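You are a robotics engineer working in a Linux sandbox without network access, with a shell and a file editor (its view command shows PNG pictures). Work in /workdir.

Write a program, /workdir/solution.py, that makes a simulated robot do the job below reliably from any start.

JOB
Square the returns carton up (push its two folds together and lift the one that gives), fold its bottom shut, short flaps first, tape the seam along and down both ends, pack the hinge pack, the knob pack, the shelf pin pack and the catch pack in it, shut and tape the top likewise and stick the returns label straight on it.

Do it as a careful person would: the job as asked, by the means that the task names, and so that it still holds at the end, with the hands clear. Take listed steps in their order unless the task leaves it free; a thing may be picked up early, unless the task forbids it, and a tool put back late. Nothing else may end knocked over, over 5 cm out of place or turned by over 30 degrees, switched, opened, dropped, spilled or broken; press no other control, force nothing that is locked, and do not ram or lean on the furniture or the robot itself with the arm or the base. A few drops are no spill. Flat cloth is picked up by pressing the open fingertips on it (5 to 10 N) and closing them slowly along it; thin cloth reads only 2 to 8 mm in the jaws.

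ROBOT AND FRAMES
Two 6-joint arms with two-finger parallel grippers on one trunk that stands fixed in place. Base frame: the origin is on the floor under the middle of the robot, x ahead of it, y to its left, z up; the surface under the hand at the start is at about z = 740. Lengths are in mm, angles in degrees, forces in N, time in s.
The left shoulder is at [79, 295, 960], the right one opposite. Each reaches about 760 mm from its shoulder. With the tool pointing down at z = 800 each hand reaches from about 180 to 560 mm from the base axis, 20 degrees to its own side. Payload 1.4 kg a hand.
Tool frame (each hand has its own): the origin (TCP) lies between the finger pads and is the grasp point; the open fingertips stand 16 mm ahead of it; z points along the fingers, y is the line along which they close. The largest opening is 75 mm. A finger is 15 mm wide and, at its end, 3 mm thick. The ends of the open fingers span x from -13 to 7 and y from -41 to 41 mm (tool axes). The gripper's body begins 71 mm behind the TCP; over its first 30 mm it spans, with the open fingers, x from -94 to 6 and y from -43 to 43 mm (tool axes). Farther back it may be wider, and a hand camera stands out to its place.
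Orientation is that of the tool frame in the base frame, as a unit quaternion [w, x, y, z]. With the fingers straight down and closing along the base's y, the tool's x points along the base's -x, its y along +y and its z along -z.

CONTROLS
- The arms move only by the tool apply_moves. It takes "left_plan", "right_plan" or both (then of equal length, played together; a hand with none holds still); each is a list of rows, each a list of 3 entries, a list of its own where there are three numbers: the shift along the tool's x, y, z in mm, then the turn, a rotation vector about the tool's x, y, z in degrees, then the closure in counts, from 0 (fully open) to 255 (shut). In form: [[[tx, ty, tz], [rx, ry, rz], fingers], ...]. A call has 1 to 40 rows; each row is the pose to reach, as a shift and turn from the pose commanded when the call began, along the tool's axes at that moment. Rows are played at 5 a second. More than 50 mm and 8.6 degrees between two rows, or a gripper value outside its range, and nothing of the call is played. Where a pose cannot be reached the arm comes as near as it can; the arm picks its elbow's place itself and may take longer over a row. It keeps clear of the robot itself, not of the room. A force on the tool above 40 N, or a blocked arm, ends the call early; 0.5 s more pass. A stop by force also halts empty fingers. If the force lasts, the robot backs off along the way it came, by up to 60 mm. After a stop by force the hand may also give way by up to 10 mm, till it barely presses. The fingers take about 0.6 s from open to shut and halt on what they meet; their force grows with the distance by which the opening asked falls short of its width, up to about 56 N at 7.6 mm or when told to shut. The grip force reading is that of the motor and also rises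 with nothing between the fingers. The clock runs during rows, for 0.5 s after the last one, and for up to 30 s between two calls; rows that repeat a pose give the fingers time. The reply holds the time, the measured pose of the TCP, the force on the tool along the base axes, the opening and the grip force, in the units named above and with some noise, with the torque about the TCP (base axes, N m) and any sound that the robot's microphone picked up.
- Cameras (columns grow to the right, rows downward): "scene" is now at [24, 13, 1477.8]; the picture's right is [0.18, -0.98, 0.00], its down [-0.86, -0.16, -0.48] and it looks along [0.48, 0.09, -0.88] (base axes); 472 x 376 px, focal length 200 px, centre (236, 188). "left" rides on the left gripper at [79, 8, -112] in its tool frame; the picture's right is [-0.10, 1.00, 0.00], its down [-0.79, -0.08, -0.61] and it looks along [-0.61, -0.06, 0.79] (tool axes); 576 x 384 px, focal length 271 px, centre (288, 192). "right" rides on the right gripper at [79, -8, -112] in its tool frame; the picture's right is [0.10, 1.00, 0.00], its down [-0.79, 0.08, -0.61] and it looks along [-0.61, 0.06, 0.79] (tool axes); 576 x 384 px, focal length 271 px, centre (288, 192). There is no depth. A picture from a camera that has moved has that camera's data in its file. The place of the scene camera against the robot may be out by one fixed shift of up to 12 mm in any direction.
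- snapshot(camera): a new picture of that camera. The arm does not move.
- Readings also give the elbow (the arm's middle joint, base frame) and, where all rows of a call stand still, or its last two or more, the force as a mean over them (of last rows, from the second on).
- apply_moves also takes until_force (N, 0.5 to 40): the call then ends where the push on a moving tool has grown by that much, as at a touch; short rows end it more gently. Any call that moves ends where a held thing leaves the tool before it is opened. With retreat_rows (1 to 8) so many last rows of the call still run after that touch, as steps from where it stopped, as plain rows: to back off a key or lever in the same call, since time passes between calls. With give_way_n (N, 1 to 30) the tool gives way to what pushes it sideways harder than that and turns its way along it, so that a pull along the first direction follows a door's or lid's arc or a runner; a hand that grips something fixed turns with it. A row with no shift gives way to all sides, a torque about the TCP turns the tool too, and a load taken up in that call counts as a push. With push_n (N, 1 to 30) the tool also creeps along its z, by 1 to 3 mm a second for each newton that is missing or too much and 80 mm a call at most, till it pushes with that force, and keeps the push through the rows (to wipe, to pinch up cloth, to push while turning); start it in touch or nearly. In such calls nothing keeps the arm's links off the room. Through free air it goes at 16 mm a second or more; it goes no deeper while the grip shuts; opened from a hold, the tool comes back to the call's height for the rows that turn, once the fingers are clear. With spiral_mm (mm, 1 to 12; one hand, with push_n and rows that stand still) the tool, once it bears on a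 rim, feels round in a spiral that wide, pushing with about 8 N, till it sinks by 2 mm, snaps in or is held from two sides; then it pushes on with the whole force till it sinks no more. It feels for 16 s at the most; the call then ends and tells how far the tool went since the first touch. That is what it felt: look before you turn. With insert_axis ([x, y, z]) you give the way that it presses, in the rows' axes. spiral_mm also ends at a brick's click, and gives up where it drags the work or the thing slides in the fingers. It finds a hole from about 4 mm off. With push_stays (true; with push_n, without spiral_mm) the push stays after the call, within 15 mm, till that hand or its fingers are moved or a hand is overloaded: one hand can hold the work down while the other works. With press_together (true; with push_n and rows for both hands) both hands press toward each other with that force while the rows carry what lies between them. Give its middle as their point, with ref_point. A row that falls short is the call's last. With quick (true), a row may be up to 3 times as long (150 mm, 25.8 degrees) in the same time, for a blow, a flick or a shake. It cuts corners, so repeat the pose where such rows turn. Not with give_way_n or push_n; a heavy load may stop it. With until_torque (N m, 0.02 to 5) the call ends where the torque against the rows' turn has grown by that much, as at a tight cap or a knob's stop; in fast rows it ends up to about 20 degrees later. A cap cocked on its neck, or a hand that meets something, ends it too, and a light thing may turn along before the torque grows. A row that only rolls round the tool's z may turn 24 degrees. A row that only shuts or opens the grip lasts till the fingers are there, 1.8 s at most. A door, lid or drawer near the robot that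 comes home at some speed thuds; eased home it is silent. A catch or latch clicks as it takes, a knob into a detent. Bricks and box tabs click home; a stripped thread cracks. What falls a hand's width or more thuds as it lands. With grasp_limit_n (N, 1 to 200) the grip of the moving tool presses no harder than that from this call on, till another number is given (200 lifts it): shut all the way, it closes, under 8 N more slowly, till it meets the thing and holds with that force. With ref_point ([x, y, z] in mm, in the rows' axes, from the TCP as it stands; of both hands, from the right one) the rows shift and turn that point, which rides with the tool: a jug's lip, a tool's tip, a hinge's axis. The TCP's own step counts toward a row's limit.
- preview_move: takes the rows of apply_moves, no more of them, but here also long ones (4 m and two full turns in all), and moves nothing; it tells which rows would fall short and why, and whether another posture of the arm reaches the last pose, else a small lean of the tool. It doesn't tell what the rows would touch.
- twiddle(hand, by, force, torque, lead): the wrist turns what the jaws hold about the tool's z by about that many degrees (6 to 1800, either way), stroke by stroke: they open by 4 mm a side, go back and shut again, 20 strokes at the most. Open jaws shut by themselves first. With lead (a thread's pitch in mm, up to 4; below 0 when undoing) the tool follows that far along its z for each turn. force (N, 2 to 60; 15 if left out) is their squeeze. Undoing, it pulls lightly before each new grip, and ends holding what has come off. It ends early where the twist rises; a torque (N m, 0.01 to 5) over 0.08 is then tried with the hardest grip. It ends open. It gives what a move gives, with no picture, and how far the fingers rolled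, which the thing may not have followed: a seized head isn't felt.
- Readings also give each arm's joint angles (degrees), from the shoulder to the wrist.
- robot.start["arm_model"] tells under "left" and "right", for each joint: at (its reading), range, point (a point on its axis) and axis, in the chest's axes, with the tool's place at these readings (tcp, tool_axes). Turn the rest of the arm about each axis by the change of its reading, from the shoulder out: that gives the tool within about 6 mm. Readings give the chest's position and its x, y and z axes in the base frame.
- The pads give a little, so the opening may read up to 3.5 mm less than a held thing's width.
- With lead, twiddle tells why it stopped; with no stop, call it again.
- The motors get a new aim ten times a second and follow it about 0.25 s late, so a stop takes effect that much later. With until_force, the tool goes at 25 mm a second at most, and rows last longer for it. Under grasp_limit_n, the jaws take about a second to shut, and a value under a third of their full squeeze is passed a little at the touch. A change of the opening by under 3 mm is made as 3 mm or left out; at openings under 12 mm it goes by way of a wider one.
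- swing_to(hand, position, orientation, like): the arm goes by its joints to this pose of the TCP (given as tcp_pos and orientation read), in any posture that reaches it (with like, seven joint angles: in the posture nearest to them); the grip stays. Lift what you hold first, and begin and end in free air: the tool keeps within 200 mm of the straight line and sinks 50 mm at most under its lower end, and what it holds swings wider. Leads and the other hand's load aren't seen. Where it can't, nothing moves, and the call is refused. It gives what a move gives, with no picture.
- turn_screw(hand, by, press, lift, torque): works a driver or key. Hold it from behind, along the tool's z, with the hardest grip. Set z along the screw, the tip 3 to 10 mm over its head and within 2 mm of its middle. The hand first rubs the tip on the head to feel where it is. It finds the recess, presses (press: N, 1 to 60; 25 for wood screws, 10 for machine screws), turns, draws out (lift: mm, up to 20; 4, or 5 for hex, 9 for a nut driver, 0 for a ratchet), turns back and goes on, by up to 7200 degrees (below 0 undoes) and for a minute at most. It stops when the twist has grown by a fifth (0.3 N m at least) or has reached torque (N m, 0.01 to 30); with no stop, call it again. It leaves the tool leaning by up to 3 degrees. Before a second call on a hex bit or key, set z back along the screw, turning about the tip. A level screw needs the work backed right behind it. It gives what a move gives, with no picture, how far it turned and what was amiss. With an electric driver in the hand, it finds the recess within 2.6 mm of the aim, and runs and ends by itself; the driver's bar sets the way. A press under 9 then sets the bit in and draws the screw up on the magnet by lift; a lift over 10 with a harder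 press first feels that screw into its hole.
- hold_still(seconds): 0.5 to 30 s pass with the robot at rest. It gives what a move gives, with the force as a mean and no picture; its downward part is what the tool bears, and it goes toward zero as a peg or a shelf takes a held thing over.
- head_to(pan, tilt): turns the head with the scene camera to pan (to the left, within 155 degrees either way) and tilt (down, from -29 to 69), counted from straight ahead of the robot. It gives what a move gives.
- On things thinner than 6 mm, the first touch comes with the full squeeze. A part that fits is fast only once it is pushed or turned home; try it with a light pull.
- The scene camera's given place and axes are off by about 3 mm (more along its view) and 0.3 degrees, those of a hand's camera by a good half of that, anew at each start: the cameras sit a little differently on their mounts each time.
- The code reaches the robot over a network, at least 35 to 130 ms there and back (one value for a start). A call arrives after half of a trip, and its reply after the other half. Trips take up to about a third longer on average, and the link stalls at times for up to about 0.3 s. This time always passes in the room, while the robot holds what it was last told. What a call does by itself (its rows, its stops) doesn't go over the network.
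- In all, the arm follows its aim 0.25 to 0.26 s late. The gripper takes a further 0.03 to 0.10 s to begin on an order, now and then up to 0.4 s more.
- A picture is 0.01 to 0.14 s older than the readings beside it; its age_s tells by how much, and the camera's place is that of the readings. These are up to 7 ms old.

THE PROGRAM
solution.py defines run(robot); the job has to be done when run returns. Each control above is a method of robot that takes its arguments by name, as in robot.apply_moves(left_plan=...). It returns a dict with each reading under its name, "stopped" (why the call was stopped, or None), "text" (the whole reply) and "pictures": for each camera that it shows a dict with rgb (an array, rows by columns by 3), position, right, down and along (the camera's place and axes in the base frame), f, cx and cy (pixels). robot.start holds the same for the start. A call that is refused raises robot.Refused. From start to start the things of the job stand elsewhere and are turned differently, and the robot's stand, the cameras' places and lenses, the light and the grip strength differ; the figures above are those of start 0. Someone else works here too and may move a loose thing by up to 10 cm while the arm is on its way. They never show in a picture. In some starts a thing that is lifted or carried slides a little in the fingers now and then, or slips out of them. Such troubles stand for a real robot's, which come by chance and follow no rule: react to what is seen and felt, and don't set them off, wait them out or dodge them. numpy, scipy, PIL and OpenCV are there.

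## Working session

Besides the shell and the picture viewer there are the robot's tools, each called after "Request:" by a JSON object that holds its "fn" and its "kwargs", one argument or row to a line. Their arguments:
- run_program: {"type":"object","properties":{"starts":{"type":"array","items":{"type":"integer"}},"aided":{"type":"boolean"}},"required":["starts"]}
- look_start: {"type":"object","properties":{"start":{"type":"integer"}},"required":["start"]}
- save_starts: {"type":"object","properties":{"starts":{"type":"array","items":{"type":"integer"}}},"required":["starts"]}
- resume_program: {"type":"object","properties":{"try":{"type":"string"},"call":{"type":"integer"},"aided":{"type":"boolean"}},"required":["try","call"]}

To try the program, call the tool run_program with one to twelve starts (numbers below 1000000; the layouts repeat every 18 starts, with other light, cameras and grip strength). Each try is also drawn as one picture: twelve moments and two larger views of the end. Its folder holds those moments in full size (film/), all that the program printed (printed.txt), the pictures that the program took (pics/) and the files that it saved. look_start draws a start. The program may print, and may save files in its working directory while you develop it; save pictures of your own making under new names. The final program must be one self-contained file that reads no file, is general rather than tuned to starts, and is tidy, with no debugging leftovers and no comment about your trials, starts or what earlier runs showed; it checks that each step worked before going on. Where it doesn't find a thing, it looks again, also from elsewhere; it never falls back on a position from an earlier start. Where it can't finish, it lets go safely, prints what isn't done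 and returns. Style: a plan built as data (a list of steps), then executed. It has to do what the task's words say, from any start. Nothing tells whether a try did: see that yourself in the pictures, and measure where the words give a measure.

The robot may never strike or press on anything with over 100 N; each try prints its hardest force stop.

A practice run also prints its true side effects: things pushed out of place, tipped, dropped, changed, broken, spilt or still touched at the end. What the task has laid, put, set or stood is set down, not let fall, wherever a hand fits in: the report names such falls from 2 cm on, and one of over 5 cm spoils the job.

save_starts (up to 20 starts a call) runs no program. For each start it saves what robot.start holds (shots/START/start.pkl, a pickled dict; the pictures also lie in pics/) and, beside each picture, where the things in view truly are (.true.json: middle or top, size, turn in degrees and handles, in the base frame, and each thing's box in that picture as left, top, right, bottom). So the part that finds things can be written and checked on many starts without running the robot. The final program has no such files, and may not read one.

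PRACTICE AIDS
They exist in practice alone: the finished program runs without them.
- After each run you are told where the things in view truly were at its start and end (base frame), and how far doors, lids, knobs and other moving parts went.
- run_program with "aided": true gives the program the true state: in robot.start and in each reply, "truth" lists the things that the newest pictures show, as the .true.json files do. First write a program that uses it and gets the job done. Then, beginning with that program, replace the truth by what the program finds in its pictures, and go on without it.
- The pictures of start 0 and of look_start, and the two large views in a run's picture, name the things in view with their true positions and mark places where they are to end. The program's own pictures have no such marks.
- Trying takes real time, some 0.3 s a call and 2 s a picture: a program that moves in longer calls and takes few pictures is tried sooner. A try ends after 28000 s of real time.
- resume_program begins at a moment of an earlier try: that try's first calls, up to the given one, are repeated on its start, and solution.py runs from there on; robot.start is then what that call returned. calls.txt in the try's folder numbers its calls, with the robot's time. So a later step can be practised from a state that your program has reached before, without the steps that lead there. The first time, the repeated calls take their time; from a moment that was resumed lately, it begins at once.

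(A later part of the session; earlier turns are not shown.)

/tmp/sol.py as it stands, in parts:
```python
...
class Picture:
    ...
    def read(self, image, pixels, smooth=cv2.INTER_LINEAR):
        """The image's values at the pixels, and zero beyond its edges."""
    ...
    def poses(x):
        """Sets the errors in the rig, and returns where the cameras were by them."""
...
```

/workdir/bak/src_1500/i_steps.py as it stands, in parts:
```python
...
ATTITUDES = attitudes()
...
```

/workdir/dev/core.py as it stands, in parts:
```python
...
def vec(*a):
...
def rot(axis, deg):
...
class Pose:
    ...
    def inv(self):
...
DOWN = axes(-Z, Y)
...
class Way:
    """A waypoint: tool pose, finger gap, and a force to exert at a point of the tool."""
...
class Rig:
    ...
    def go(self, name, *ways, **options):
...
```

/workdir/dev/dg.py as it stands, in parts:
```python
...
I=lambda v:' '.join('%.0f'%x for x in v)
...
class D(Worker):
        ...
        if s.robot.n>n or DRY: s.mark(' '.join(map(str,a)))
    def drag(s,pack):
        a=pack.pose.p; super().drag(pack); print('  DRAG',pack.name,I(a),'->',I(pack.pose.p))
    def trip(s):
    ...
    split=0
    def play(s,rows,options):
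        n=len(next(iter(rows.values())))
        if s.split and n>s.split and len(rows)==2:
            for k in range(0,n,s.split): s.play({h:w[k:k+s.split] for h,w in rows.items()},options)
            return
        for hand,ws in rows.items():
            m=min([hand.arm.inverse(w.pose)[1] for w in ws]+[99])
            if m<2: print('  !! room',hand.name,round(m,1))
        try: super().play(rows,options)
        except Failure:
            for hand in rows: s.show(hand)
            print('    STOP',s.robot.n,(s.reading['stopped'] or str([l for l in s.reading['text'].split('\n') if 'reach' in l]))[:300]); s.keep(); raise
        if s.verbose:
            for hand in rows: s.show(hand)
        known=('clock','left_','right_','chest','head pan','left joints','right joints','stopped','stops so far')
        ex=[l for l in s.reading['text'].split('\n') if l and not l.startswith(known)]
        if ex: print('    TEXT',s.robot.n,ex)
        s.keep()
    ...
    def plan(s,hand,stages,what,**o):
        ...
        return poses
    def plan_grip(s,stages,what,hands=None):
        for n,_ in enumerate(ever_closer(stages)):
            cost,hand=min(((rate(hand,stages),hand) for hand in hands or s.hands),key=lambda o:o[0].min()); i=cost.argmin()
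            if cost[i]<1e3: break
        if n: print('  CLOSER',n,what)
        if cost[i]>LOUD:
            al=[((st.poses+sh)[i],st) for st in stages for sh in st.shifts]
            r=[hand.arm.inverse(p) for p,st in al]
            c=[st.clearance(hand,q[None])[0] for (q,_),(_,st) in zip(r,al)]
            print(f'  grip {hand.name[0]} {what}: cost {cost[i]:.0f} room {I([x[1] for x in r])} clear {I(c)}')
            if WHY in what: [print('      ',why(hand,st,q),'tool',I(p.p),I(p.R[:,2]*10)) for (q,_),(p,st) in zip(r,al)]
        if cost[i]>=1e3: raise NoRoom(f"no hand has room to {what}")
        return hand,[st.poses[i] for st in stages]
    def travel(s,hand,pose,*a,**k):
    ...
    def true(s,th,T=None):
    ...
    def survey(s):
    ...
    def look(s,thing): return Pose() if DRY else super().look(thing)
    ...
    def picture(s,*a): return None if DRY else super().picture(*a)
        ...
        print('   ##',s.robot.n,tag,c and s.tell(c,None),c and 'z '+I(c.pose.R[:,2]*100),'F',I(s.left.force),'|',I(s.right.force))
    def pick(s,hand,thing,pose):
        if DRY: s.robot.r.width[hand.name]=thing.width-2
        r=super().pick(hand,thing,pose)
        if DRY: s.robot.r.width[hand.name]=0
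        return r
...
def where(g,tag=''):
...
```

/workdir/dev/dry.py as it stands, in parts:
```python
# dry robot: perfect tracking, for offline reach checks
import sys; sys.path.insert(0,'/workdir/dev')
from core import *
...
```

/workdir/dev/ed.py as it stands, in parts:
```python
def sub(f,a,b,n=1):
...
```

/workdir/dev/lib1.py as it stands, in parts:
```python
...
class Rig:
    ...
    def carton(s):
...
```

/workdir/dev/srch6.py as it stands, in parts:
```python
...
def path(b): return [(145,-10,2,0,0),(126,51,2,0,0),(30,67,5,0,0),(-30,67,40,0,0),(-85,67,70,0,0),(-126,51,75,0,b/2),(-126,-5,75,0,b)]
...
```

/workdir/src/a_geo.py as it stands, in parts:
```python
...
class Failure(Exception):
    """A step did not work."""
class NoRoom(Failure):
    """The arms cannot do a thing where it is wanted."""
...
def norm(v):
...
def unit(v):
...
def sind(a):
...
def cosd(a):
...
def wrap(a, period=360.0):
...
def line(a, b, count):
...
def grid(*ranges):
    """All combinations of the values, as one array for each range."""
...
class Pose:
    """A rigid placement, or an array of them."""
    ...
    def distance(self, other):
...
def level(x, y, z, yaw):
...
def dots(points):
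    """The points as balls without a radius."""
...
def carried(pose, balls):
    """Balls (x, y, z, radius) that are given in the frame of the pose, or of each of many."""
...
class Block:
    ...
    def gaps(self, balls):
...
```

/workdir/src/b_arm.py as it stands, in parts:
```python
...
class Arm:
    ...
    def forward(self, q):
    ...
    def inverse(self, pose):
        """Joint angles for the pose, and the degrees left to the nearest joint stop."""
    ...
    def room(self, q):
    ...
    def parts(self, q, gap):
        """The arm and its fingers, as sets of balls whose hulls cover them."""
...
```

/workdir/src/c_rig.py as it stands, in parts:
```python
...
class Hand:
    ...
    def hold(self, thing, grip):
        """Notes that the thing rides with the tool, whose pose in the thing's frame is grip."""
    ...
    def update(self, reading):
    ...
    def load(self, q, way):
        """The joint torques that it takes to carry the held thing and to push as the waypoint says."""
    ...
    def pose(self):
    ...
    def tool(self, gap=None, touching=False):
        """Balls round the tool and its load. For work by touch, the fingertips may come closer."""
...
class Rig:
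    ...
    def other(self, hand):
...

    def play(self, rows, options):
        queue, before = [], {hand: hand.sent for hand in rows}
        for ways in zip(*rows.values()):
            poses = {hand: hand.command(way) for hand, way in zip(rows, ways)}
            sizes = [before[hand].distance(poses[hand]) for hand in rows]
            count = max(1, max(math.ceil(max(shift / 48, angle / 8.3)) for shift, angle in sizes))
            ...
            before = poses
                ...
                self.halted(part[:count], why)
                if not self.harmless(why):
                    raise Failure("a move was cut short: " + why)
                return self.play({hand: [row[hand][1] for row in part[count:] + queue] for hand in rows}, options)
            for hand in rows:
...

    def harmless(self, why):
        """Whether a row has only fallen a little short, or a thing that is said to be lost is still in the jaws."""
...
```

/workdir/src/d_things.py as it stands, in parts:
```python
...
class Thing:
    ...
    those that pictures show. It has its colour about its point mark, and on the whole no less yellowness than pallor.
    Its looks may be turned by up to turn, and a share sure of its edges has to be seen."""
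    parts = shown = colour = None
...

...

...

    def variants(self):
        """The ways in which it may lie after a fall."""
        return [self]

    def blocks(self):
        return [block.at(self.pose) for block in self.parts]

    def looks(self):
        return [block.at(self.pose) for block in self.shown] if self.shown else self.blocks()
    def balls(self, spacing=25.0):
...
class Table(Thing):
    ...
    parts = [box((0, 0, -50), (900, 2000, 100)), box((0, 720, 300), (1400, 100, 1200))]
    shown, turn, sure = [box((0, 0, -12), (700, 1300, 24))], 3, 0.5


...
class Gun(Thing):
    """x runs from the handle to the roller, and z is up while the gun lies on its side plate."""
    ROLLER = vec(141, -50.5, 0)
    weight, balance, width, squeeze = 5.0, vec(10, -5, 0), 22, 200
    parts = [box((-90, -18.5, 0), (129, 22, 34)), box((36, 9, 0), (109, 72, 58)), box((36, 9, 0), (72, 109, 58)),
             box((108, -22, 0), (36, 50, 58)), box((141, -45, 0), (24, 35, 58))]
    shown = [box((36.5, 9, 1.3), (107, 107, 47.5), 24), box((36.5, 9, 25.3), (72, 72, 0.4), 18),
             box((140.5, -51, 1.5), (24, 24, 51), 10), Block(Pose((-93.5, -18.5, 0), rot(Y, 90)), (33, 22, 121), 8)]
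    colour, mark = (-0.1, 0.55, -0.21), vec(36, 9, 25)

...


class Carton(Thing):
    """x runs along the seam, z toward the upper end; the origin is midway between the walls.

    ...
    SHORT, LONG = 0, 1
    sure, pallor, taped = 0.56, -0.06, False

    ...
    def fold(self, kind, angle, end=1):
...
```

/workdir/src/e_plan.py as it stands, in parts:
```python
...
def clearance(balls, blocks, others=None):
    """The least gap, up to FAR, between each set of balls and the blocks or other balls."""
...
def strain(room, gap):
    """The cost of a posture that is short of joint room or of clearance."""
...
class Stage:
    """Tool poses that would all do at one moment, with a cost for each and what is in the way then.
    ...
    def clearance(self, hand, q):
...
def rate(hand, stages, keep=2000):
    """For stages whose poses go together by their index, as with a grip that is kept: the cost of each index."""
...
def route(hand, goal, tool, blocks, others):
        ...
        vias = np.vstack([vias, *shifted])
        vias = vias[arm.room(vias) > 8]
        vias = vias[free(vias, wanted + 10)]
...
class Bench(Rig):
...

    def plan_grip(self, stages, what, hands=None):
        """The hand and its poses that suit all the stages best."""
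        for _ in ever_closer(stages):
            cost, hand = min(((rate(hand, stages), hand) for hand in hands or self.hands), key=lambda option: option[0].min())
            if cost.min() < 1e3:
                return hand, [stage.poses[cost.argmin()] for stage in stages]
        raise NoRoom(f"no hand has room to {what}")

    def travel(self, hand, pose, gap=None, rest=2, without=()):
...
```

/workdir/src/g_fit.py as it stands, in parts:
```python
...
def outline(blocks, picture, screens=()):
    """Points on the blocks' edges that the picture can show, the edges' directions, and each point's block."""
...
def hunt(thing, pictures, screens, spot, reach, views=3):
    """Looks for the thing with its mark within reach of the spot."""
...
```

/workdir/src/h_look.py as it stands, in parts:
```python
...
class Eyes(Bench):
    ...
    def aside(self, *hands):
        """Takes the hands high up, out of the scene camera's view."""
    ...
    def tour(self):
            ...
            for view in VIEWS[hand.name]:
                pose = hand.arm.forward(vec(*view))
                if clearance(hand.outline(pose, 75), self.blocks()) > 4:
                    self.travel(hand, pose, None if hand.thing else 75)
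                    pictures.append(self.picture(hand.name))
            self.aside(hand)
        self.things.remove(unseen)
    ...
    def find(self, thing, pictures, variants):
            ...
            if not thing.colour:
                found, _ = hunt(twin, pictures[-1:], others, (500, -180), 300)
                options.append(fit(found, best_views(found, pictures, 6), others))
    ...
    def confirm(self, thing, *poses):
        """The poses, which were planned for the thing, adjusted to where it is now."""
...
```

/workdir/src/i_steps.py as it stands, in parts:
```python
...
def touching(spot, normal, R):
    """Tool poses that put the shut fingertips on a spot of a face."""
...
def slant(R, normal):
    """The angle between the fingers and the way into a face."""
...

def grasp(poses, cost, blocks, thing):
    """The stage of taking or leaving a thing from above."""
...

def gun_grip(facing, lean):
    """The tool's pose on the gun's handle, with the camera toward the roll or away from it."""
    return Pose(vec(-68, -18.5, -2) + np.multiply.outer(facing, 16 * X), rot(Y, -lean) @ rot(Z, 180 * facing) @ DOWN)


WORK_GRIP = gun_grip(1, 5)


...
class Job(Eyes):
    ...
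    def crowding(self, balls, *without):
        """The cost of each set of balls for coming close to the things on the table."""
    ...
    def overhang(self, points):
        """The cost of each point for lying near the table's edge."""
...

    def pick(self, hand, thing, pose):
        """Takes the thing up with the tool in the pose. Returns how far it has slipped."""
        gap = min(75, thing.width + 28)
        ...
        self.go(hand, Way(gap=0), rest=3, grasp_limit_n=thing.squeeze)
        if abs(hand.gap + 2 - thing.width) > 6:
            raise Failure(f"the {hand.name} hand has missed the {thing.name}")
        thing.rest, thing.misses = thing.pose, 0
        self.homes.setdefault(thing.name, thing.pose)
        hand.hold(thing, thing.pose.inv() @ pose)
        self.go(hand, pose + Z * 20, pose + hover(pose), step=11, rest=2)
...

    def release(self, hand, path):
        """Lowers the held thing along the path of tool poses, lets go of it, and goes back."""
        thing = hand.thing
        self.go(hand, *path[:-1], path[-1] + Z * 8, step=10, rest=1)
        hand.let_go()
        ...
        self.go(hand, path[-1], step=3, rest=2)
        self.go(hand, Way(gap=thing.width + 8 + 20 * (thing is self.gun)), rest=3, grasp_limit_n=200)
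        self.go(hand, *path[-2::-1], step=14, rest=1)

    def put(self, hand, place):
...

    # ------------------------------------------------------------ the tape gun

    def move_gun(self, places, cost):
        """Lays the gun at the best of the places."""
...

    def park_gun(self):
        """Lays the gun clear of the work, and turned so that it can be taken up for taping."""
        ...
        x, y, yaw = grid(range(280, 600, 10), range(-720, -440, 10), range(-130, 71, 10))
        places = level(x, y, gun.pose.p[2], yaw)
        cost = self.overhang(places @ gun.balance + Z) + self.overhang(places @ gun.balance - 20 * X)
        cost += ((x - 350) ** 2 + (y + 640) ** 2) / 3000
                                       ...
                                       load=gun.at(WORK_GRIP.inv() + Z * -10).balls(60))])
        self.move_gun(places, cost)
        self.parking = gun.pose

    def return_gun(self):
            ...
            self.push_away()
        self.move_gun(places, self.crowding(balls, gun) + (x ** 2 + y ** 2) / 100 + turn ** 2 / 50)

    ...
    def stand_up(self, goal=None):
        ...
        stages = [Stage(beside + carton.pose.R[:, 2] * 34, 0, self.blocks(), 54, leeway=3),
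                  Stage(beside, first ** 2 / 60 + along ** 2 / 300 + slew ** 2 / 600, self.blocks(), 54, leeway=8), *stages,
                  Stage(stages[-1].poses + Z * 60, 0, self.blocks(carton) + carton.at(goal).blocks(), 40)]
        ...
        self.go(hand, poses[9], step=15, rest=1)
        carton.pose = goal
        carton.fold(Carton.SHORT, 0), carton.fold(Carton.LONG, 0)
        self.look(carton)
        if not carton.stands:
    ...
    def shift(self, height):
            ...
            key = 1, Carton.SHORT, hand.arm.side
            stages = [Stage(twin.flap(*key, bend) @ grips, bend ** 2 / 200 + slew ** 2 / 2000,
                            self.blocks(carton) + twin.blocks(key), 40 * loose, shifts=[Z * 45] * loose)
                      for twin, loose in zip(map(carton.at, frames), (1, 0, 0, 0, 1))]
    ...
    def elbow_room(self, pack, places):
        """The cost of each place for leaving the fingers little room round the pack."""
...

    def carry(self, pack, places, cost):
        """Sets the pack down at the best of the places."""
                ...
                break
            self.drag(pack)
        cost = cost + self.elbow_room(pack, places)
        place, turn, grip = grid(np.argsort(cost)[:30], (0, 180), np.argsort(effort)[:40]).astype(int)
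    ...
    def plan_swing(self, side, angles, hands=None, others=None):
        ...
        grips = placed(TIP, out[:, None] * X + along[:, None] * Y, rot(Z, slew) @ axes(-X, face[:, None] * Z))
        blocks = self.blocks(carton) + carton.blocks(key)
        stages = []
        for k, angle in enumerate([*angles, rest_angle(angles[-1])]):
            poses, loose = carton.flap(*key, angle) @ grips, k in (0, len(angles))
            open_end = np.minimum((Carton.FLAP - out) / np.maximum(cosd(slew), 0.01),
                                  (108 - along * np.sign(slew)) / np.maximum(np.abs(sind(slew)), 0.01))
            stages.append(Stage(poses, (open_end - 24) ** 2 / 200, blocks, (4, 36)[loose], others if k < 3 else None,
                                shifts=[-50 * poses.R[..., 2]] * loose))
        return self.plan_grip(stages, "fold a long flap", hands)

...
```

```bash
cd /workdir; cp -r src bak/src_0230; cat src/a_geo.py | sed -n 14,181p; cat dev/ed.py; python3 - <<'E'
import json,glob
o=[]
for s in range(18):
    for f in glob.glob(f'/workdir/shots/{s}/pics/*scene.true.json'):
        T=json.load(open(f)); T=T if isinstance(T,list) else T.get('things')
        o+=[(t['centre'][:2],t['yaw']) for t in T if t['name']=='returns carton']
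print(o)
E
```

```text
HANDS = ("left", "right")


class Failure(Exception):
    """A step did not work."""


class NoRoom(Failure):
    """The arms cannot do a thing where it is wanted."""


class Moved(Failure):
    """A thing is not where the step was planned for."""


# ---------------------------------------------------------------- geometry

def vec(*a):
    return np.array(a, float)


def norm(v):
    return np.linalg.norm(v, axis=-1)


def unit(v):
    v = np.asarray(v, float)
    return v / norm(v)[..., None]


def sind(a):
    return np.sin(np.radians(a))


def cosd(a):
    return np.cos(np.radians(a))


def atan2d(y, x):
    return np.degrees(np.arctan2(y, x))


def wrap(a, period=360.0):
    return (a + period / 2) % period - period / 2


def heading(v):
    return atan2d(v[..., 1], v[..., 0])


def line(a, b, count):
    return np.linspace(np.array(a, float), np.array(b, float), count)


def grid(*ranges):
    """All combinations of the values, as one array for each range."""
    return np.array(list(itertools.product(*ranges)), float).T


def rot(axis, deg):
    x, y, z = unit(axis)
    k = np.array([[0, -z, y], [z, 0, -x], [-y, x, 0]])
    a = np.radians(np.asarray(deg, float))[..., None, None]
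    return np.eye(3) + np.sin(a) * k + (1 - np.cos(a)) * (k @ k)


def spin(R, v):
    return (R @ np.asarray(v, float)[..., None])[..., 0]


def rotvec(R):
    return np.degrees(Rotation.from_matrix(R).as_rotvec())


def from_rotvec(v):
    return Rotation.from_rotvec(np.radians(v)).as_matrix()


def axes(z, y):
    """The frame with this z axis whose y axis is nearest to y."""
    z = unit(z)
    x = unit(np.cross(y, z))
    return np.stack(np.broadcast_arrays(x, np.cross(z, x), z), axis=-1)


class Pose:
    """A rigid placement, or an array of them."""

    def __init__(self, p=(0, 0, 0), R=np.eye(3)):
        self.p, self.R = np.array(p, float), np.array(R, float)

    def __matmul__(self, other):
        if isinstance(other, Pose):
            return Pose(self @ other.p, self.R @ other.R)
        if self.R.ndim == 2:
            return np.asarray(other, float) @ self.R.T + self.p
        return spin(self.R, other) + self.p

    def __add__(self, shift):
        return Pose(self.p + shift, self.R)

    def __sub__(self, shift):
        return Pose(self.p - shift, self.R)

    def __getitem__(self, index):
        shape = np.broadcast_shapes(self.p.shape[:-1], self.R.shape[:-2])
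        return Pose(np.broadcast_to(self.p, shape + (3,))[index], np.broadcast_to(self.R, shape + (3, 3))[index])

    @property
    def yaw(self):
        return heading(self.R[..., 0])

    def inv(self):
        back = np.swapaxes(self.R, -1, -2)
        return Pose(-spin(back, self.p), back)

    def turned(self, axis, deg, about):
        R = rot(axis, deg)
        return Pose(about + spin(R, self.p - about), R @ self.R)

    def toward(self, other, part, point=(0, 0, 0)):
        """Part of the way to the other pose; the given point of the frame goes straight."""
        R = self.R @ from_rotvec(rotvec(self.R.T @ other.R) * part)
        return placed(point, (self @ point) * (1 - part) + (other @ point) * part, R)

    def distance(self, other):
        return norm(self.p - other.p), norm(rotvec(self.R.T @ other.R))


def placed(point, where, R):
    """The pose with orientation R that has its own point at where."""
    return Pose(np.asarray(where, float) - spin(R, point), R)


def level(x, y, z, yaw):
    return Pose(np.stack(np.broadcast_arrays(x, y, z), axis=-1), rot(Z, yaw))


def dots(points):
    """The points as balls without a radius."""
    return np.concatenate([points, 0 * points[..., :1]], axis=-1)


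def carried(pose, balls):
    """Balls (x, y, z, radius) that are given in the frame of the pose, or of each of many."""
    points = balls[:, :3] @ np.swapaxes(pose.R, -1, -2) + pose.p[..., None, :]
    return np.concatenate([points, np.broadcast_to(balls[:, 3:], points.shape[:-1] + (1,))], axis=-1)


class Block:
    """An oriented box. With more than four sides it looks like the cylinder along z that fits in it."""

    def __init__(self, pose, size, sides=4):
        self.pose, self.half, self.sides = pose, np.array(size, float) / 2, sides

    def at(self, frame):
        return Block(frame @ self.pose, 2 * self.half, self.sides)

    def gaps(self, balls):
        d = np.abs(self.pose.inv() @ balls[..., :3]) - self.half
        return norm(np.maximum(d, 0)) + np.minimum(d.max(axis=-1), 0) - balls[..., 3]

    def balls(self, spacing=25.0):
        """Points that fill the box, in the frame that its pose is given in."""
        return dots(self.pose @ grid(*[np.linspace(-h, h, 1 + math.ceil(2 * h / spacing)) for h in self.half]).T)


DOWN = axes(-Z, Y)
def sub(f,a,b,n=1):
    f='/workdir/src/'+f if '/' not in f else f
    import glob; f=glob.glob(f+'*')[0] if not f.endswith('.py') else f
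    s=open(f).read(); assert s.count(a)>=1,(f,a); assert n==0 or s.count(a)==1,('many',f,a); open(f,'w').write(s.replace(a,b))
[([394.0, -98.0], -74.0), ([297.0, -224.0], -53.0), ([317.0, -121.0], -78.0), ([341.0, -226.0], -96.0), ([393.0, -97.0], -90.0), ([480.0, -120.0], -90.0), ([357.0, -193.0], -95.0), ([368.0, -105.0], -84.0), ([330.0, -20.0], -90.0), ([361.0, -55.0], -93.0), ([418.0, -41.0], -81.0), ([327.0, -31.0], -2.0), ([373.0, -15.0], -86.0), ([496.0, -129.0], -101.0), ([315.0, -151.0], -85.0), ([382.0, -141.0], -71.0)]
```

```bash
cd /workdir; cat > /tmp/e.py <<'E'
import sys; sys.path.insert(0,'/workdir/dev')
from ed import sub
# halts
sub('c_','def play(self, rows, options):','def play(self, rows, options, patience=12):')
sub('c_','if not self.harmless(why):','if not (patience and self.harmless(why)):')
sub('c_','''                return self.play({hand: [row[hand][1] for row in part[count:] + queue] for hand in rows}, options)''',
'''                rest = {hand: [row[hand][1] for row in part[count:] + queue] for hand in rows}
                return self.play(rest, options, patience - 1)''')
sub('e_','vias = vias[arm.room(vias) > 8]','vias = vias[(arm.room(vias) > 8) & (np.abs(vias[:, 4] - 90) < 68)]')
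sub('h_','''                pose = hand.arm.forward(vec(*view))
                if clearance(hand.outline(pose, 75), self.blocks()) > 4:
                    self.travel(hand, pose, None if hand.thing else 75)
                    pictures.append(self.picture(hand.name))
''','''                pose = hand.arm.forward(vec(*view) + hand.offset)
                with contextlib.suppress(Failure):
                    if clearance(hand.outline(pose, 75), self.blocks()) > 4:
                        self.travel(hand, pose, None if hand.thing else 75)
                        pictures.append(self.picture(hand.name))
''')
sub('h_','(500, -180), 300)','(500, -180) if thing is self.table else (330, -180), 300 if thing is self.table else 270)')
sub('h_','''                found, _ = hunt(twin, pictures[-1:], others, (500, -180) if thing is self.table else (330, -180), 300 if thing is self.table else 270)''',
'''                found, _ = hunt(twin, pictures[-1:], others, *thing.range)''')
sub('d_','''    shown, turn, sure = [box((0, 0, -12), (700, 1300, 24))], 3, 0.5''','''    shown, turn, sure, range = [box((0, 0, -12), (700, 1300, 24))], 3, 0.5, ((500, -180), 300)''')
sub('d_','''    sure, pallor, taped = 0.56, -0.06, False''','''    sure, pallor, taped, range = 0.56, -0.06, False, ((330, -180), 270)''')
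sub('d_','''    Its looks may be turned by up to turn, and a share sure of its edges has to be seen."""''',
'''    One without a colour is looked for within its range (middle, reach). Its looks may be turned by up to turn,
    and a share sure of its edges has to be seen."""''')
# plan
sub('e_','''    def plan_grip(self, stages, what, hands=None):
        """The hand and its poses that suit all the stages best."""
''','''    def best_grip(self, stages, what, hands=None):
        """The hand and the index of the poses that suit all the stages best."""
''')
sub('e_','''                return hand, [stage.poses[cost.argmin()] for stage in stages]
        raise NoRoom(f"no hand has room to {what}")
''','''                return hand, cost.argmin()
        raise NoRoom(f"no hand has room to {what}")

    def plan_grip(self, stages, what, hands=None):
        hand, index = self.best_grip(stages, what, hands)
        return hand, [stage.poses[index] for stage in stages]
''')
sub('/workdir/dev/dg.py','def plan_grip(s,stages,what,hands=None):','def best_grip(s,stages,what,hands=None):')
sub('/workdir/dev/dg.py','return hand,[st.poses[i] for st in stages]','return hand,i')
sub('/workdir/dev/dg.py','def play(s,rows,options):','def play(s,rows,options,patience=12):\n        if patience<12: print("    halt",s.robot.n,(s.reading["stopped"] or str([l for l in s.reading["text"].split("\\n") if "reach" in l]))[:200])')
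sub('/workdir/dev/dg.py','try: super().play(rows,options)','try: super().play(rows,options,patience)')
sub('/workdir/dev/dg.py','min([hand.arm.inverse(w.pose)[1] for w in ws]+[99])','min([hand.arm.inverse(w.pose)[1] for w in ws]+[99])')
sub('/workdir/dev/dg.py','def pick(s,hand,thing,pose):','def pick(s,hand,thing,pose,*a):')
sub('/workdir/dev/dg.py','r=super().pick(hand,thing,pose)','r=super().pick(hand,thing,pose,*a)')
# gun model
sub('d_','''    """x runs from the handle to the roller, and z is up while the gun lies on its side plate."""
    ROLLER = vec(141, -50.5, 0)
    weight, balance, width, squeeze = 5.0, vec(10, -5, 0), 22, 200
''','''    """x runs from the handle to the roller, and z is up while the gun lies on its side plate.

    After a fall it may rest at another roll about x. RESTS has the pitch, the height and the handle's width for each."""
    ROLLER, HANDLE = vec(141, -50.5, 0), vec(-93, -18.5, 0)
    RESTS = {0: (0, 29, 22), 180: (0, 29, 22), 90: (6.4, 46.5, 33), -90: (21.2, 48.7, 33)}
    weight, balance, width, squeeze, roll = 5.0, vec(10, -5, 0), 22, 200, 0
''')
sub('d_','''    def variants(self):
        return [self.at(level(*self.pose.p[:2], TABLE + 29, self.pose.yaw) @ Pose(R=rot(X, roll))) for roll in (0, 180)]
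''','''    def rolled(self, roll):
        pitch, height, width = self.RESTS[roll]
        twin = self.at(level(*self.pose.p[:2], TABLE + height, self.pose.yaw) @ Pose(R=rot(Y, -pitch) @ rot(X, roll)))
        twin.roll, twin.width, twin.mark = roll, width, Gun.HANDLE if roll else Gun.mark
        return twin

    def variants(self):
        return [self.rolled(roll) for roll in self.RESTS]

    def settle(self):
        vars(self).update(vars(max(self.variants(), key=lambda twin: twin.pose.R[2] @ self.pose.R[2])))
''')
sub('d_','''        return [self]

    def blocks(self):''','''        return [self]

    def settle(self):
        """Takes the pose that it falls into when it is let go."""

    def blocks(self):''')
# steps
sub('i_','''def gun_grip(facing, lean):
    """The tool's pose on the gun's handle, with the camera toward the roll or away from it."""
    return Pose(vec(-68, -18.5, -2) + np.multiply.outer(facing, 16 * X), rot(Y, -lean) @ rot(Z, 180 * facing) @ DOWN)


WORK_GRIP = gun_grip(1, 5)
''','''def gun_grip(facing, lean, back=0, depth=2, roll=0):
    """The tool's pose on the handle of a gun that is rolled so, with the camera toward the tape or away from it."""
    spot = np.multiply.outer(16 * facing - back, X) - np.multiply.outer(depth, Z)
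    return Pose((-68, -18.5, 0), rot(X, -roll)) @ Pose(spot, rot(Y, -lean) @ rot(Z, 180 * facing) @ DOWN)


WORK_GRIP = gun_grip(1, 5)
# For each roll of the gun: the pitch, roll and height at which it is let go to come a quarter turn nearer to rights.
RIGHTING = {0: (0, 0, 29), 90: (0, 28, 55), -90: (0, -28, 53), 180: (21.2, -105, 54)}
''')
sub('i_','''    def pick(self, hand, thing, pose):
        """Takes the thing up with the tool in the pose. Returns how far it has slipped."""''',
'''    def pick(self, hand, thing, pose, grip=None):
        """Takes the thing up with the tool in the pose. Returns how far it has slipped.

        Fingers that come askew turn it into the given grip as they close."""''')
sub('i_','''        if abs(hand.gap + 2 - thing.width) > 6:
            raise Failure(f"the {hand.name} hand has missed''','''        if not -6 < hand.gap + 2 - thing.width < (14 if grip else 6):
            raise Failure(f"the {hand.name} hand has missed''')
sub('i_','hand.hold(thing, thing.pose.inv() @ pose)','hand.hold(thing, grip or thing.pose.inv() @ pose)')
sub('i_','''    def release(self, hand, path):
        """Lowers the held thing along the path of tool poses, lets go of it, and goes back."""
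        thing = hand.thing
''','''    def release(self, hand, path):
        """Lowers the held thing along the path of tool poses, lets go, and goes back or out from under it."""
        thing, under = hand.thing, abs(path[-1].R[2, 1]) > 0.7
''')
sub('i_','''        self.go(hand, Way(gap=thing.width + 8 + 20 * (thing is self.gun)), rest=3, grasp_limit_n=200)
        self.go(hand, *path[-2::-1], step=14, rest=1)
''','''        self.go(hand, Way(gap=thing.width + (16 if under else 28 if thing is self.gun else 8)), rest=3, grasp_limit_n=200)
        self.go(hand, *[path[-1] + way_out(path[-1]) + Z * up for up in (0, 60)] if under else path[-2::-1], step=14, rest=1)
        thing.settle()
''')
sub('i_','''def grasp(poses, cost, blocks, thing):''','''def way_out(pose):
    """The level shift that draws the fingers out from under a thing."""
    return -70 * unit(pose.R[..., 2] * (1, 1, 0) + 1e-9)


def bite(grips, kind):
    """The cost of each grip on a flap for letting its edge come near the roots of the fingers, where it jams."""
    leaf = box((Carton.FLAP / 2, 0, 0), (Carton.FLAP, Carton.SPAN[kind], 200))
    return strain(90, 8 + leaf.gaps(carried(grips, dots(line((-90, 0, -60), (10, 0, -60), 21)))).min(axis=-1))


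def grasp(poses, cost, blocks, thing):''')
a=open('/workdir/src/i_steps.py').read(); i=a.index('    def move_gun('); j=a.index('    def park_gun(')
sub('i_',a[i:j],'''    def move_gun(self, places, cost, count=60):
        """Takes the gun as it lies, and lays it at the best of the places."""
        hand, gun, blocks = self.right, self.gun, self.blocks(self.gun)
        facing, lean, back, skew = grid((0, 1), range(-55, 56, 10), (0, 20), (0, -25, 25))
        grips, takes = (gun_grip(facing, lean, back, np.where(skew, -6, 2), gun.roll + off) for off in (0, skew))
        effort = (lean - np.where(facing, 10, 30)) ** 2 / 100 + back ** 2 / 30 + skew ** 2 / 20
        effort += strain(90, 8 + clearance(carried(grips, hand.tool(50)), gun.parts[1:]))
        best = np.argsort(rate(hand, [grasp(gun.pose @ takes, effort, blocks, gun)]))[:20]
        place, grip = grid(np.argsort(cost)[:count], best).astype(int)
        stages = [grasp(gun.pose @ takes[grip], effort[grip], blocks, gun), grasp(places[place] @ grips[grip], cost[place], blocks, gun)]
        stages[1].shifts += [way_out(stages[1].poses)] * bool(gun.roll)
        _, k = self.best_grip(stages, "move the tape gun", [hand])
        self.pick(hand, gun, stages[0].poses[k], grips[grip[k]] if skew[grip[k]] else None)
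        gun.rest = places[place[k]]
        self.put(hand, gun.rest)
        self.look(gun)

    def fetch_gun(self):
        """Takes a fallen gun to the open part of the table, and a quarter turn nearer to lying on its side plate."""
        gun, (pitch, roll, height) = self.gun, RIGHTING[self.gun.roll]
        x, y, yaw = grid(range(320, 501, 30), range(-640, -399, 30), range(-180, 180, 15))
        places = level(x, y, TABLE + height, yaw) @ Pose(R=rot(Y, -pitch) @ rot(X, roll))
        cost = self.crowding(carried(places, gun.at(Pose()).balls(40) + (0, 0, 0, 25)), gun) + wrap(yaw - 20) ** 2 / 1000
        cost += sum(self.overhang(places.p + shift) for shift in (-70 * X, -70 * Y)) + ((x - 400) ** 2 + (y + 540) ** 2) / 2000
        self.move_gun(places, cost, len(x))

    def lay_gun(self, places, cost):
        """Lays the gun at the best of the places, by way of others if it lies awkwardly."""
        for _ in range(5):
            with contextlib.suppress(NoRoom):
                if not self.gun.roll:
                    self.move_gun(places, cost)
                    if max(self.gun.pose.distance(self.gun.rest)) < 15:
                        return
                    continue
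            self.fetch_gun()
        raise Failure("the tape gun does not lie where it should")

''')
sub('i_','places = level(x, y, gun.pose.p[2], yaw)\n        cost = self.overhang(places @ gun.balance + Z)','places = level(x, y, TABLE + 29, yaw)\n        cost = self.overhang(places @ gun.balance + Z)')
sub('i_','''        self.move_gun(places, cost)
        self.parking''','''        self.lay_gun(places, cost)
        self.parking''')
sub('i_','self.move_gun(places, self.crowding(balls, gun)','self.lay_gun(places, self.crowding(balls, gun)')
sub('i_','Stage(beside, first ** 2 / 60 + along ** 2 / 300 + slew ** 2 / 600, self.blocks(), 54, leeway=8), *stages,',
 'Stage(beside, first ** 2 / 60 + along ** 2 / 300 + slew ** 2 / 600 + bite(grips, Carton.LONG),\n                        self.blocks(), 54, leeway=8), *stages,')
sub('i_','''        carton.pose = goal
        carton.fold(Carton.SHORT, 0), carton.fold(Carton.LONG, 0)
''','''        carton.pose, carton.lean = goal, 0 if max(carton.angles.values()) > 60 else 14
        carton.fold(Carton.SHORT, 0), carton.fold(Carton.LONG, 0)
''')
sub('i_','bend ** 2 / 200 + slew ** 2 / 2000,\n','bend ** 2 / 200 + slew ** 2 / 2000 + bite(grips, Carton.SHORT) / 5,\n')
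sub('i_','''        blocks = self.blocks(carton) + carton.blocks(key)
        stages = []
''','''        open_end = np.minimum((Carton.FLAP - out) / np.maximum(cosd(slew), 0.01),
                              (108 - along * np.sign(slew)) / np.maximum(np.abs(sind(slew)), 0.01))
        cost = (open_end - 24) ** 2 / 200 + bite(grips, Carton.LONG) / len(angles)
        blocks, stages = self.blocks(carton) + carton.blocks(key), []
''')
sub('i_','''            open_end = np.minimum((Carton.FLAP - out) / np.maximum(cosd(slew), 0.01),
                                  (108 - along * np.sign(slew)) / np.maximum(np.abs(sind(slew)), 0.01))
            stages.append(Stage(poses, (open_end - 24) ** 2 / 200, blocks,''','''            stages.append(Stage(poses, cost, blocks,''')
E
python3 /tmp/e.py; cat dr drall; cat dev/dry.py | head -70; ./mk - 0 0 99
```

```text
#!/usr/bin/env python3
# dry run of solution.py: perfect tracking; prints reach warnings
import os,sys,pickle,tempfile
os.environ['DRY']='1'; sys.path[:0]=['/workdir/dev','/workdir']
from dg import *
import lay
LEAF={6:(819,-231,-90),13:(757,-68,-89)}
class Dry:
    class Refused(Exception): pass
    def __init__(s,n=5):
        s.n=n; s.start=pickle.load(open(f'/workdir/shots/{n}/start.pkl','rb')); T={**lay.load(n),**pickle.load(open(f'/workdir/sv/{n}/truth.pk','rb'))}
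        if 'carton leaflet' not in T: T['carton leaflet']=dict(name='carton leaflet',centre=(*LEAF[n][:2],873),yaw=LEAF[n][2])
        s.start['truth']=list(T.values()); s.r=dict(s.start); s.r['text']=''; s.r['stopped']=None; s.r['truth']=None; s.width={h:0 for h in HANDS}
        s.cmd={h:Arm(h).forward(np.delete(np.array(s.r[h+'_joint angles']),2)) for h in HANDS}
    def set(s,h): s.r[h.name+'_joint angles']=list(np.insert(h.q,2,0)); s.r[h.name+'_finger_gap']=h.gap; s.cmd[h.name]=h.sent
    def apply_moves(s,**kw):
        for h in HANDS:
            if h+'_plan' in kw:
                p,r,c=kw[h+'_plan'][-1]; s.cmd[h]=s.cmd[h]@Pose(p,from_rotvec(r)); n=len(kw[h+'_plan'])
                s.r[h+'_joint angles']=list(np.insert(Arm(h).inverse(s.cmd[h])[0],2,0)); s.r[h+'_finger_gap']=max(s.width[h],round(75*(1-c/255),1))
        s.r['clock']+=n/5+.6
        return dict(s.r)
    def hold_still(s,**kw): return dict(s.r)
    head_to=snapshot=hold_still
if __name__=='__main__':
    import solution
    os.chdir(tempfile.mkdtemp())
    for n in sys.argv[1:] or [5]: print('#### layout',n); solution.run(Dry(int(n)))
#!/bin/bash
export OMP_NUM_THREADS=1
L=(${@:-$(seq 0 17)}); h=$(( (${#L[@]}+1)/2 ))
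python3 -u ./dr ${L[@]:0:$h} > /tmp/dA.txt 2>&1 & 
: > /tmp/dB.txt; [ ${#L[@]} -gt 1 ] && python3 -u ./dr ${L[@]:$h} > /tmp/dB.txt 2>&1; wait
cat /tmp/dA.txt /tmp/dB.txt | sed -e 's/= survey //; s/= realign //g; s/= park_gun 350 -660 20 //g; s/= shift 134 //g; s/= tape //g; s/= take_label = stick_label = inspect_label = return_gun = aside //; s/= \(make_room\|square\|tip_short\|fold_short [0-9]*\|fold_long -*1\|crease_long\|stow [a-z ]*pack\|lay_over\|set_upright\) //g; s/ 769 / /; s/ 746 / /; s/ 874 / /; s/ 795 / /; s/= //g' | tr '\n' ' ' | sed 's/#### layout/\n/g; s/   */  /g' | cut -c1-${W:-420}
# dry robot: perfect tracking, for offline reach checks
import sys; sys.path.insert(0,'/workdir/dev')
from core import *
import pickle
class Dry:
    class Refused(Exception): pass
    def __init__(s,n=5,q=None):
        s.start=pickle.load(open(f'/workdir/shots/{n}/start.pkl','rb')); s.r=dict(s.start); s.r['text']=''; s.r['stopped']=None
        s.cmd={h:Arm(h).forward(np.delete(np.array(s.r[h+'_joint angles']),2)) for h in HANDS}
    def apply_moves(s,**kw):
        for h in HANDS:
            if h+'_plan' in kw:
                p,r,c=kw[h+'_plan'][-1]; s.cmd[h]=s.cmd[h]@Pose(p,from_rotvec(r))
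                s.r[h+'_joint angles']=list(np.insert(Arm(h).inverse(s.cmd[h])[0],2,0)); s.r[h+'_finger_gap']=round(75*(1-c/255),1)
        return dict(s.r)
    def hold_still(s,**kw): return dict(s.r)
    def snapshot(s,camera): return dict(s.r)
```

```bash
cd /workdir; cat > dev/gunmap.py <<'E'
import os,sys,io,contextlib as cl
os.environ['DRY']='1'; os.environ.setdefault('LOUD','1000'); sys.path[:0]=['/workdir/dev','/workdir']
from importlib.machinery import SourceFileLoader
dr=SourceFileLoader('dr','/workdir/dr').load_module()
from dg import *
import tempfile; os.chdir(tempfile.mkdtemp())
seed,N=int(sys.argv[1]),int(sys.argv[2]); rng=np.random.default_rng(seed)
class G(D):
    def best_grip(s,st,what,hands=None):
        h,i=super().best_grip(st,what,hands); s.costs.append(f'{rate(h,st)[i]:.0f}'); return h,i
for k in range(N):
    n=int(rng.choice([9,14,3,10,7,4,16])); g=G(dr.Dry(n)); g.survey(); g.costs=[]
    g.carton.lean=0; g.carton.pose=level(420,-140,TABLE+134,-85); g.carton.fold(0,88); g.carton.fold(1,47)
    for p in g.packs.values(): g.things.remove(p)
    while True:
        roll=int(rng.choice([0,180,90,-90])); g.gun.pose=level(rng.uniform(260,620),rng.uniform(-720,-330),769,rng.uniform(-180,180)); vars(g.gun).update(vars(g.gun.rolled(roll)))
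        if clearance(g.gun.balls(),g.blocks(g.gun,g.table))>0 and g.overhang(g.gun.pose@g.gun.balance*(1,1,0)+Z*730)<1: break
    o=f'L{n} {I(g.gun.pose.p[:2])} y{g.gun.pose.yaw:.0f} r{roll} handle r={norm((g.gun.pose@Gun.HANDLE)[:2]-(60,-300)):.0f}:'; t=time.time()
    try:
        with cl.redirect_stdout(io.StringIO()) as f: g.park_gun()
        r='ok'
    except Failure as e: r='FAIL '+str(e)[-25:]
    print(o,r,g.costs,'CLOSER' if 'CLOSER' in f.getvalue() else '',f'{time.time()-t:.0f}s',flush=True)
E
export OMP_NUM_THREADS=1; python3 dev/gunmap.py 1 20 > /tmp/g1.txt 2>&1 & python3 dev/gunmap.py 2 20 > /tmp/g2.txt 2>&1; wait; cat /tmp/g1.txt /tmp/g2.txt | cut -c1-150
```

```text
L10 602 -664 y162 r90 handle r=740: FAIL room to move the tape gun [] CLOSER 1s
L14 412 -397 y-33 r180 handle r=286: ok ['26', '2', '10']  5s
L7 544 -602 y-17 r-90 handle r=481: ok ['2', '10']  3s
L3 405 -641 y-86 r-90 handle r=419: ok ['2', '10']  4s
L9 361 -531 y173 r0 handle r=454: ok ['10']  1s
L4 521 -509 y-80 r90 handle r=462: ok ['2', '10']  4s
L16 609 -519 y-138 r90 handle r=637: FAIL room to move the tape gun [] CLOSER 1s
L14 540 -481 y150 r180 handle r=602: ok ['42', '26', '12']  5s
L7 450 -541 y-158 r180 handle r=532: ok ['42', '26', '12']  6s
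L9 567 -489 y-86 r180 handle r=528: ok ['48', '2', '10']  6s
L7 443 -521 y91 r180 handle r=483: ok ['42', '26', '12']  6s
L4 555 -454 y103 r0 handle r=586: ok ['41']  1s
L14 549 -645 y-151 r-90 handle r=644: FAIL room to move the tape gun [] CLOSER 1s
L14 359 -717 y52 r-90 handle r=548: ok ['54', '10']  4s
L14 561 -610 y-103 r90 handle r=566: ok ['33', '10']  4s
L7 550 -344 y-126 r90 handle r=543: FAIL room to move the tape gun [] CLOSER 4s
L9 582 -555 y32 r180 handle r=521: ok ['58', '2', '10'] CLOSER 6s
L16 498 -624 y97 r180 handle r=600: ok ['44', '34', '12']  6s
L16 559 -696 y117 r-90 handle r=723: FAIL room to move the tape gun [] CLOSER 2s
L14 395 -596 y69 r180 handle r=472: ok ['42', '26', '12']  6s
L4 367 -402 y-147 r180 handle r=401: ok ['43', '35', '12']  6s
L3 522 -647 y-160 r90 handle r=632: FAIL room to move the tape gun [] CLOSER 1s
L10 497 -501 y-126 r180 handle r=524: ok ['30', '3', '10']  6s
L4 501 -555 y48 r180 handle r=480: ok ['26', '2', '10']  6s
L16 506 -567 y-113 r-90 handle r=515: ok ['34', '10']  4s
L3 299 -679 y-107 r180 handle r=410: ok ['26', '2', '10']  5s
L10 505 -389 y52 r-90 handle r=420: ok ['2', '10']  4s
L10 446 -489 y130 r180 handle r=510: ok ['42', '26', '12']  6s
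L14 581 -481 y119 r180 handle r=613: ok ['44', '34', '12']  6s
L10 509 -588 y8 r180 handle r=454: ok ['26', '2', '10']  5s
L9 296 -705 y73 r0 handle r=548: ok ['16']  1s
L7 583 -394 y-41 r180 handle r=466: ok ['30', '2', '10']  6s
L7 473 -421 y-33 r-90 handle r=342: ok ['2', '10']  3s
L3 322 -649 y37 r0 handle r=465: ok ['10']  2s
L14 436 -478 y1 r180 handle r=326: ok ['26', '2', '10']  5s
L10 530 -496 y42 r180 handle r=459: ok ['26', '2', '10']  6s
L16 607 -632 y68 r0 handle r=679: FAIL room to move the tape gun [] CLOSER 1s
L10 275 -605 y154 r-90 handle r=457: ok ['26', '12']  4s
L10 265 -604 y-176 r180 handle r=436: ok ['42', '26', '12']  6s
L4 421 -596 y-162 r-90 handle r=523: ok ['35', '12']  4s
```

```bash
cd /workdir; cat > /tmp/e.py <<'E'
import sys; sys.path.insert(0,'/workdir/dev')
from ed import sub
a=open('/workdir/src/i_steps.py').read(); i=a.index('    def drag('); j=a.index('    def carry(')
sub('i_',a[i:j],'''    def draw_out(self, pack):
        """Draws a pack that is hard to get at into the open."""
        ahead, side = grid(range(-80, 81, 10), range(-80, 81, 10))
        shifts = np.outer(ahead, X) + np.outer(side, Y)
        cost = self.elbow_room(pack, pack.pose + shifts) + np.maximum(0, 280 - pack.pose.p[0] - ahead) ** 2 / 30
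        cost += self.crowding(carried(pack.pose + shifts / 2, pack.at(Pose()).balls() + (0, 0, 0, -8)), pack)
        self.drag(self.hands[int(pack.pose.p[1] < -100)], pack, pack.pose @ (Z * pack.size[2] / 2),
                  shifts[(cost + (norm(shifts) - 45) ** 2 / 100).argmin()], 9)

''')
sub('i_','            self.drag(pack)\n','            self.draw_out(pack)\n')
sub('i_','''    # ------------------------------------------------------------ the tape gun
''','''    def drag(self, hand, thing, top, shift, press):
        """Draws the thing along under the shut fingertips, which bear on the point top."""
        R, blocks = ATTITUDES[slant(ATTITUDES, Z) < 45], self.blocks(thing) + [WIDE_TRUNK]
        stages = [Stage(touching(top + part * shift, Z, R), slant(R, Z) ** 2 / 300, blocks + thing.at(thing.pose + part * shift).blocks(),
                        shifts=[Z * 30], leeway=2 * (thing is self.gun)) for part in (0, 0.5, 1)]
        path = self.plan(hand, stages, f"draw the {thing.name} out", smooth=4)
        self.aside(self.other(hand))
        self.travel(hand, path[0] + Z * 30, 0)
        path = self.confirm(thing, *path)
        self.go(hand, path[0] + Z * 8, Way(path[0], push=-press * Z, at=TIP), step=8, rest=2)
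        self.go(hand, *[Way(pose, push=press * (0.45 * unit(shift) - Z), at=TIP) for pose in path[1:]], step=8, rest=2)
        self.go(hand, Way(path[-1]), path[-1] + Z * 30, step=12, rest=1)
        thing.pose, thing.misses = thing.pose + shift, 0
        self.look(thing)

    # ------------------------------------------------------------ the tape gun
''')
sub('i_','''        stages = [Stage(touching(top + part * shift, Z, R), slant(R, Z) ** 2 / 300, blocks + thing.at(thing.pose + part * shift).blocks(),
                        shifts=[Z * 30], leeway=2 * (thing is self.gun)) for part in (0, 0.5, 1)]''',
'''        stages = [Stage(touching(top + part * shift, Z, R), slant(R, Z) ** 2 / 300, blocks, shifts=[Z * 30])
                  for part in (0, 0.5, 1)]''')
sub('i_','''        self.move_gun(places, cost, len(x))
''','''        try:
            self.move_gun(places, cost, len(x))
        except NoRoom:
            top = gun.pose @ Gun.TAPE + Z * (53 if gun.roll % 180 else 25)
            self.drag(self.right, gun, top, 90 * unit((vec(300, -500, 0) - top) * (1, 1, 0)), 15)
''')
sub('i_','"""Takes a fallen gun to the open part of the table, and a quarter turn nearer to lying on its side plate."""',
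 '"""Brings a fallen gun into the open: a quarter turn nearer to lying on its side plate, or else by dragging it."""')
sub('i_','''        for _ in range(5):
            with contextlib.suppress(NoRoom):
                if not self.gun.roll:''','''        for _ in range(6):
            with contextlib.suppress(NoRoom):
                if not self.gun.roll:''')
sub('d_','ROLLER, HANDLE = vec(141, -50.5, 0), vec(-93, -18.5, 0)','ROLLER, TAPE, HANDLE = vec(141, -50.5, 0), vec(36.5, 9, 0), vec(-93, -18.5, 0)')
sub('/workdir/dev/dg.py','''def drag(s,pack):
        a=pack.pose.p; super().drag(pack); print''','''def drag(s,hand,pack,*b):
        a=pack.pose.p; super().drag(hand,pack,*b); print''')
E
python3 /tmp/e.py; sed -i "s/'CLOSER' if 'CLOSER' in f.getvalue() else ''/f.getvalue().count('DRAG')/" dev/gunmap.py; export OMP_NUM_THREADS=1; python3 dev/gunmap.py 1 20 > /tmp/g1.txt 2>&1 & python3 dev/gunmap.py 2 20 > /tmp/g2.txt 2>&1; wait; cat /tmp/g1.txt /tmp/g2.txt | grep -v "ok .* 0 [0-9]*s" | cut -c1-150; LOUD=60 W=330 ./drall
```

```text
L10 602 -664 y162 r90 handle r=740: ok ['51', '10'] 2 5s
L16 609 -519 y-138 r90 handle r=637: ok ['36', '10'] 1 5s
L14 549 -645 y-151 r-90 handle r=644: ok ['55', '12'] 1 4s
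L7 550 -344 y-126 r90 handle r=543: ok ['27', '10'] 1 7s
L16 559 -696 y117 r-90 handle r=723: ok ['34', '12'] 2 5s
L3 522 -647 y-160 r90 handle r=632: ok ['33', '10'] 1 4s
L16 607 -632 y68 r0 handle r=679: ok ['42'] 1 3s

 0 park_gun 350 -660 20 slide 410 -210 -90 stand_up 430 -120 -82 park_gun 350 -660 769 20 turn_over  DRAG catch pack 513 266 757 -> 473 286 757 shift 55 440 -140 -86 park_gun 350 -660 20 shift 55 440 -140 795 -86 END 402 1011 done 
 1 park_gun 350 -660 20 slide 390 -260 -90  grip l stand the carton up: cost 63 room 17 19 30 37 54 39 39 36 33 17 clear 5 6 24 13 8 8 8 7 6 40 stand_up 430 -160 -86 park_gun 350 -660 20  plan l turn the carton: cost 63 room 23 13 15 16 15 14 11 3 9 7 7 clear 4 9 14 14 14 14 14 8 7 7 6 turn_over shift 55 430 -180 -86 park_gun 35
 2 park_gun 350 -660 20 slide 400 -200 -90  grip l stand the carton up: cost 61 room 11 14 20 28 47 37 36 34 32 24 clear 13 6 24 13 8 8 8 7 6 40 stand_up 430 -130 -86 park_gun 350 -660 20 turn_over shift 55 430 -150 -90 park_gun 350 -660 769 20 shift 55 430 -150 795 -90 END 401 1019 done 
 3 park_gun 350 -660 20 slide 380 -260 -94 stand_up 400 -180 -90 park_gun 350 -660 769 20 turn_over shift 55 390 -160 -94 park_gun 350 -660 769 20 shift 55 390 -160 795 -94 END 392 987 done 
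 4 park_gun 350 -660 20 slide 410 -230 -90 stand_up 430 -120 -82 park_gun 350 -660 769 20 turn_over shift 55 440 -140 -86 park_gun 350 -660 769 20 shift 55 440 -140 795 -86 END 400 1020 done 
 5 park_gun 350 -660 20 slide 393 -177 -90  grip l stand the carton up: cost 67 room 9 12 15 23 44 40 39 37 34 34 clear 6 6 24 13 8 8 8 7 6 40 stand_up 430 -120 -82 park_gun 350 -660 20 turn_over shift 55 440 -140 -86 park_gun 350 -660 769 20 shift 55 440 -140 795 -86 END 393 994 done 
 6 park_gun 350 -660 20 slide 410 -200 -94 stand_up 430 -130 -86 park_gun 350 -660 769 20 turn_over shift 55 440 -140 -86 park_gun 350 -660 769 20 shift 55 440 -140 795 -86 END 401 1014 done 
 7 park_gun 350 -660 20 slide 410 -220 -90 stand_up 420 -150 -86 park_gun 350 -660 769 20 turn_over shift 55 430 -150 -90 park_gun 350 -660 769 20 shift 55 430 -150 795 -90 END 401 1014 done 
 8 park_gun 350 -660 20 slide 410 -200 -94 stand_up 430 -120 -82 park_gun 350 -660 769 20 turn_over shift 55 440 -140 -86 park_gun 350 -660 769 20 shift 55 440 -140 795 -86 END 400 1010 done 
 9 park_gun 350 -660 20 slide 410 -240 -94 stand_up 400 -140 -78 park_gun 350 -660 769 20 turn_over  DRAG shelf pin pack 564 -10 755 -> 524 -30 755 shift 55 440 -140 -86 park_gun 350 -660 20 shift 55 440 -140 795 -86 END 415 1047 done 
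 10 park_gun 350 -660 20 slide 410 -200 -94 stand_up 430 -120 -86 park_gun 350 -660 769 20 turn_over  grip l move the hinge pack: cost 71 room 51 46 42 38 24 21 18 15 clear 5 13 28 45 41 45 45 45  DRAG knob pack 196 262 759 -> 266 222 759  DRAG shelf pin pack 373 201 755 -> 323 201 755 shift 55 430 -150 -90 park_gun 350 -660 20 
 11 park_gun 350 -660 20 slide 410 -200 -94 stand_up 430 -120 -82 park_gun 350 -660 769 20 turn_over shift 55 440 -140 -86 park_gun 350 -660 769 20 shift 55 440 -140 795 -86 END 400 1012 done 
 12 park_gun 350 -660 20 slide 410 -200 -94 stand_up 430 -120 -82 park_gun 350 -660 769 20 turn_over shift 55 440 -140 -86 park_gun 350 -660 769 20 shift 55 440 -140 795 -86 END 400 1009 done 
 13 park_gun 350 -660 20 slide 410 -196 -92 stand_up 430 -120 -82 park_gun 350 -660 769 20 turn_over shift 55 440 -140 -86 park_gun 350 -660 769 20 shift 55 440 -140 795 -86 END 408 1038 done 
 14 park_gun 350 -660 20 slide 410 -200 -94 stand_up 430 -120 -82 park_gun 350 -660 769 20 turn_over  DRAG shelf pin pack 447 179 755 -> 407 159 755 shift 55 440 -140 -86 park_gun 350 -660 20 shift 55 440 -140 795 -86 END 404 1021 done 
 15 park_gun 350 -660 20 slide 420 -220 -98 stand_up 430 -120 -82 park_gun 350 -660 769 20 turn_over shift 55 440 -140 -86 park_gun 350 -660 769 20 shift 55 440 -140 795 -86 END 389 983 done 
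 16 park_gun 350 -660 20 slide 400 -240 -90 stand_up 430 -150 -86 park_gun 350 -660 769 20 turn_over  DRAG catch pack 385 91 757 -> 345 71 757 shift 55 430 -160 -86 park_gun 350 -660 20 shift 55 430 -160 795 -86 END 405 1025 done 
 17 park_gun 350 -660 20 slide 410 -240 -90 stand_up 430 -140 -82 park_gun 350 -660 769 20 turn_over shift 55 440 -150 -86 park_gun 350 -660 769 20 shift 55 440 -150 795 -86 END 390 999 done 
```

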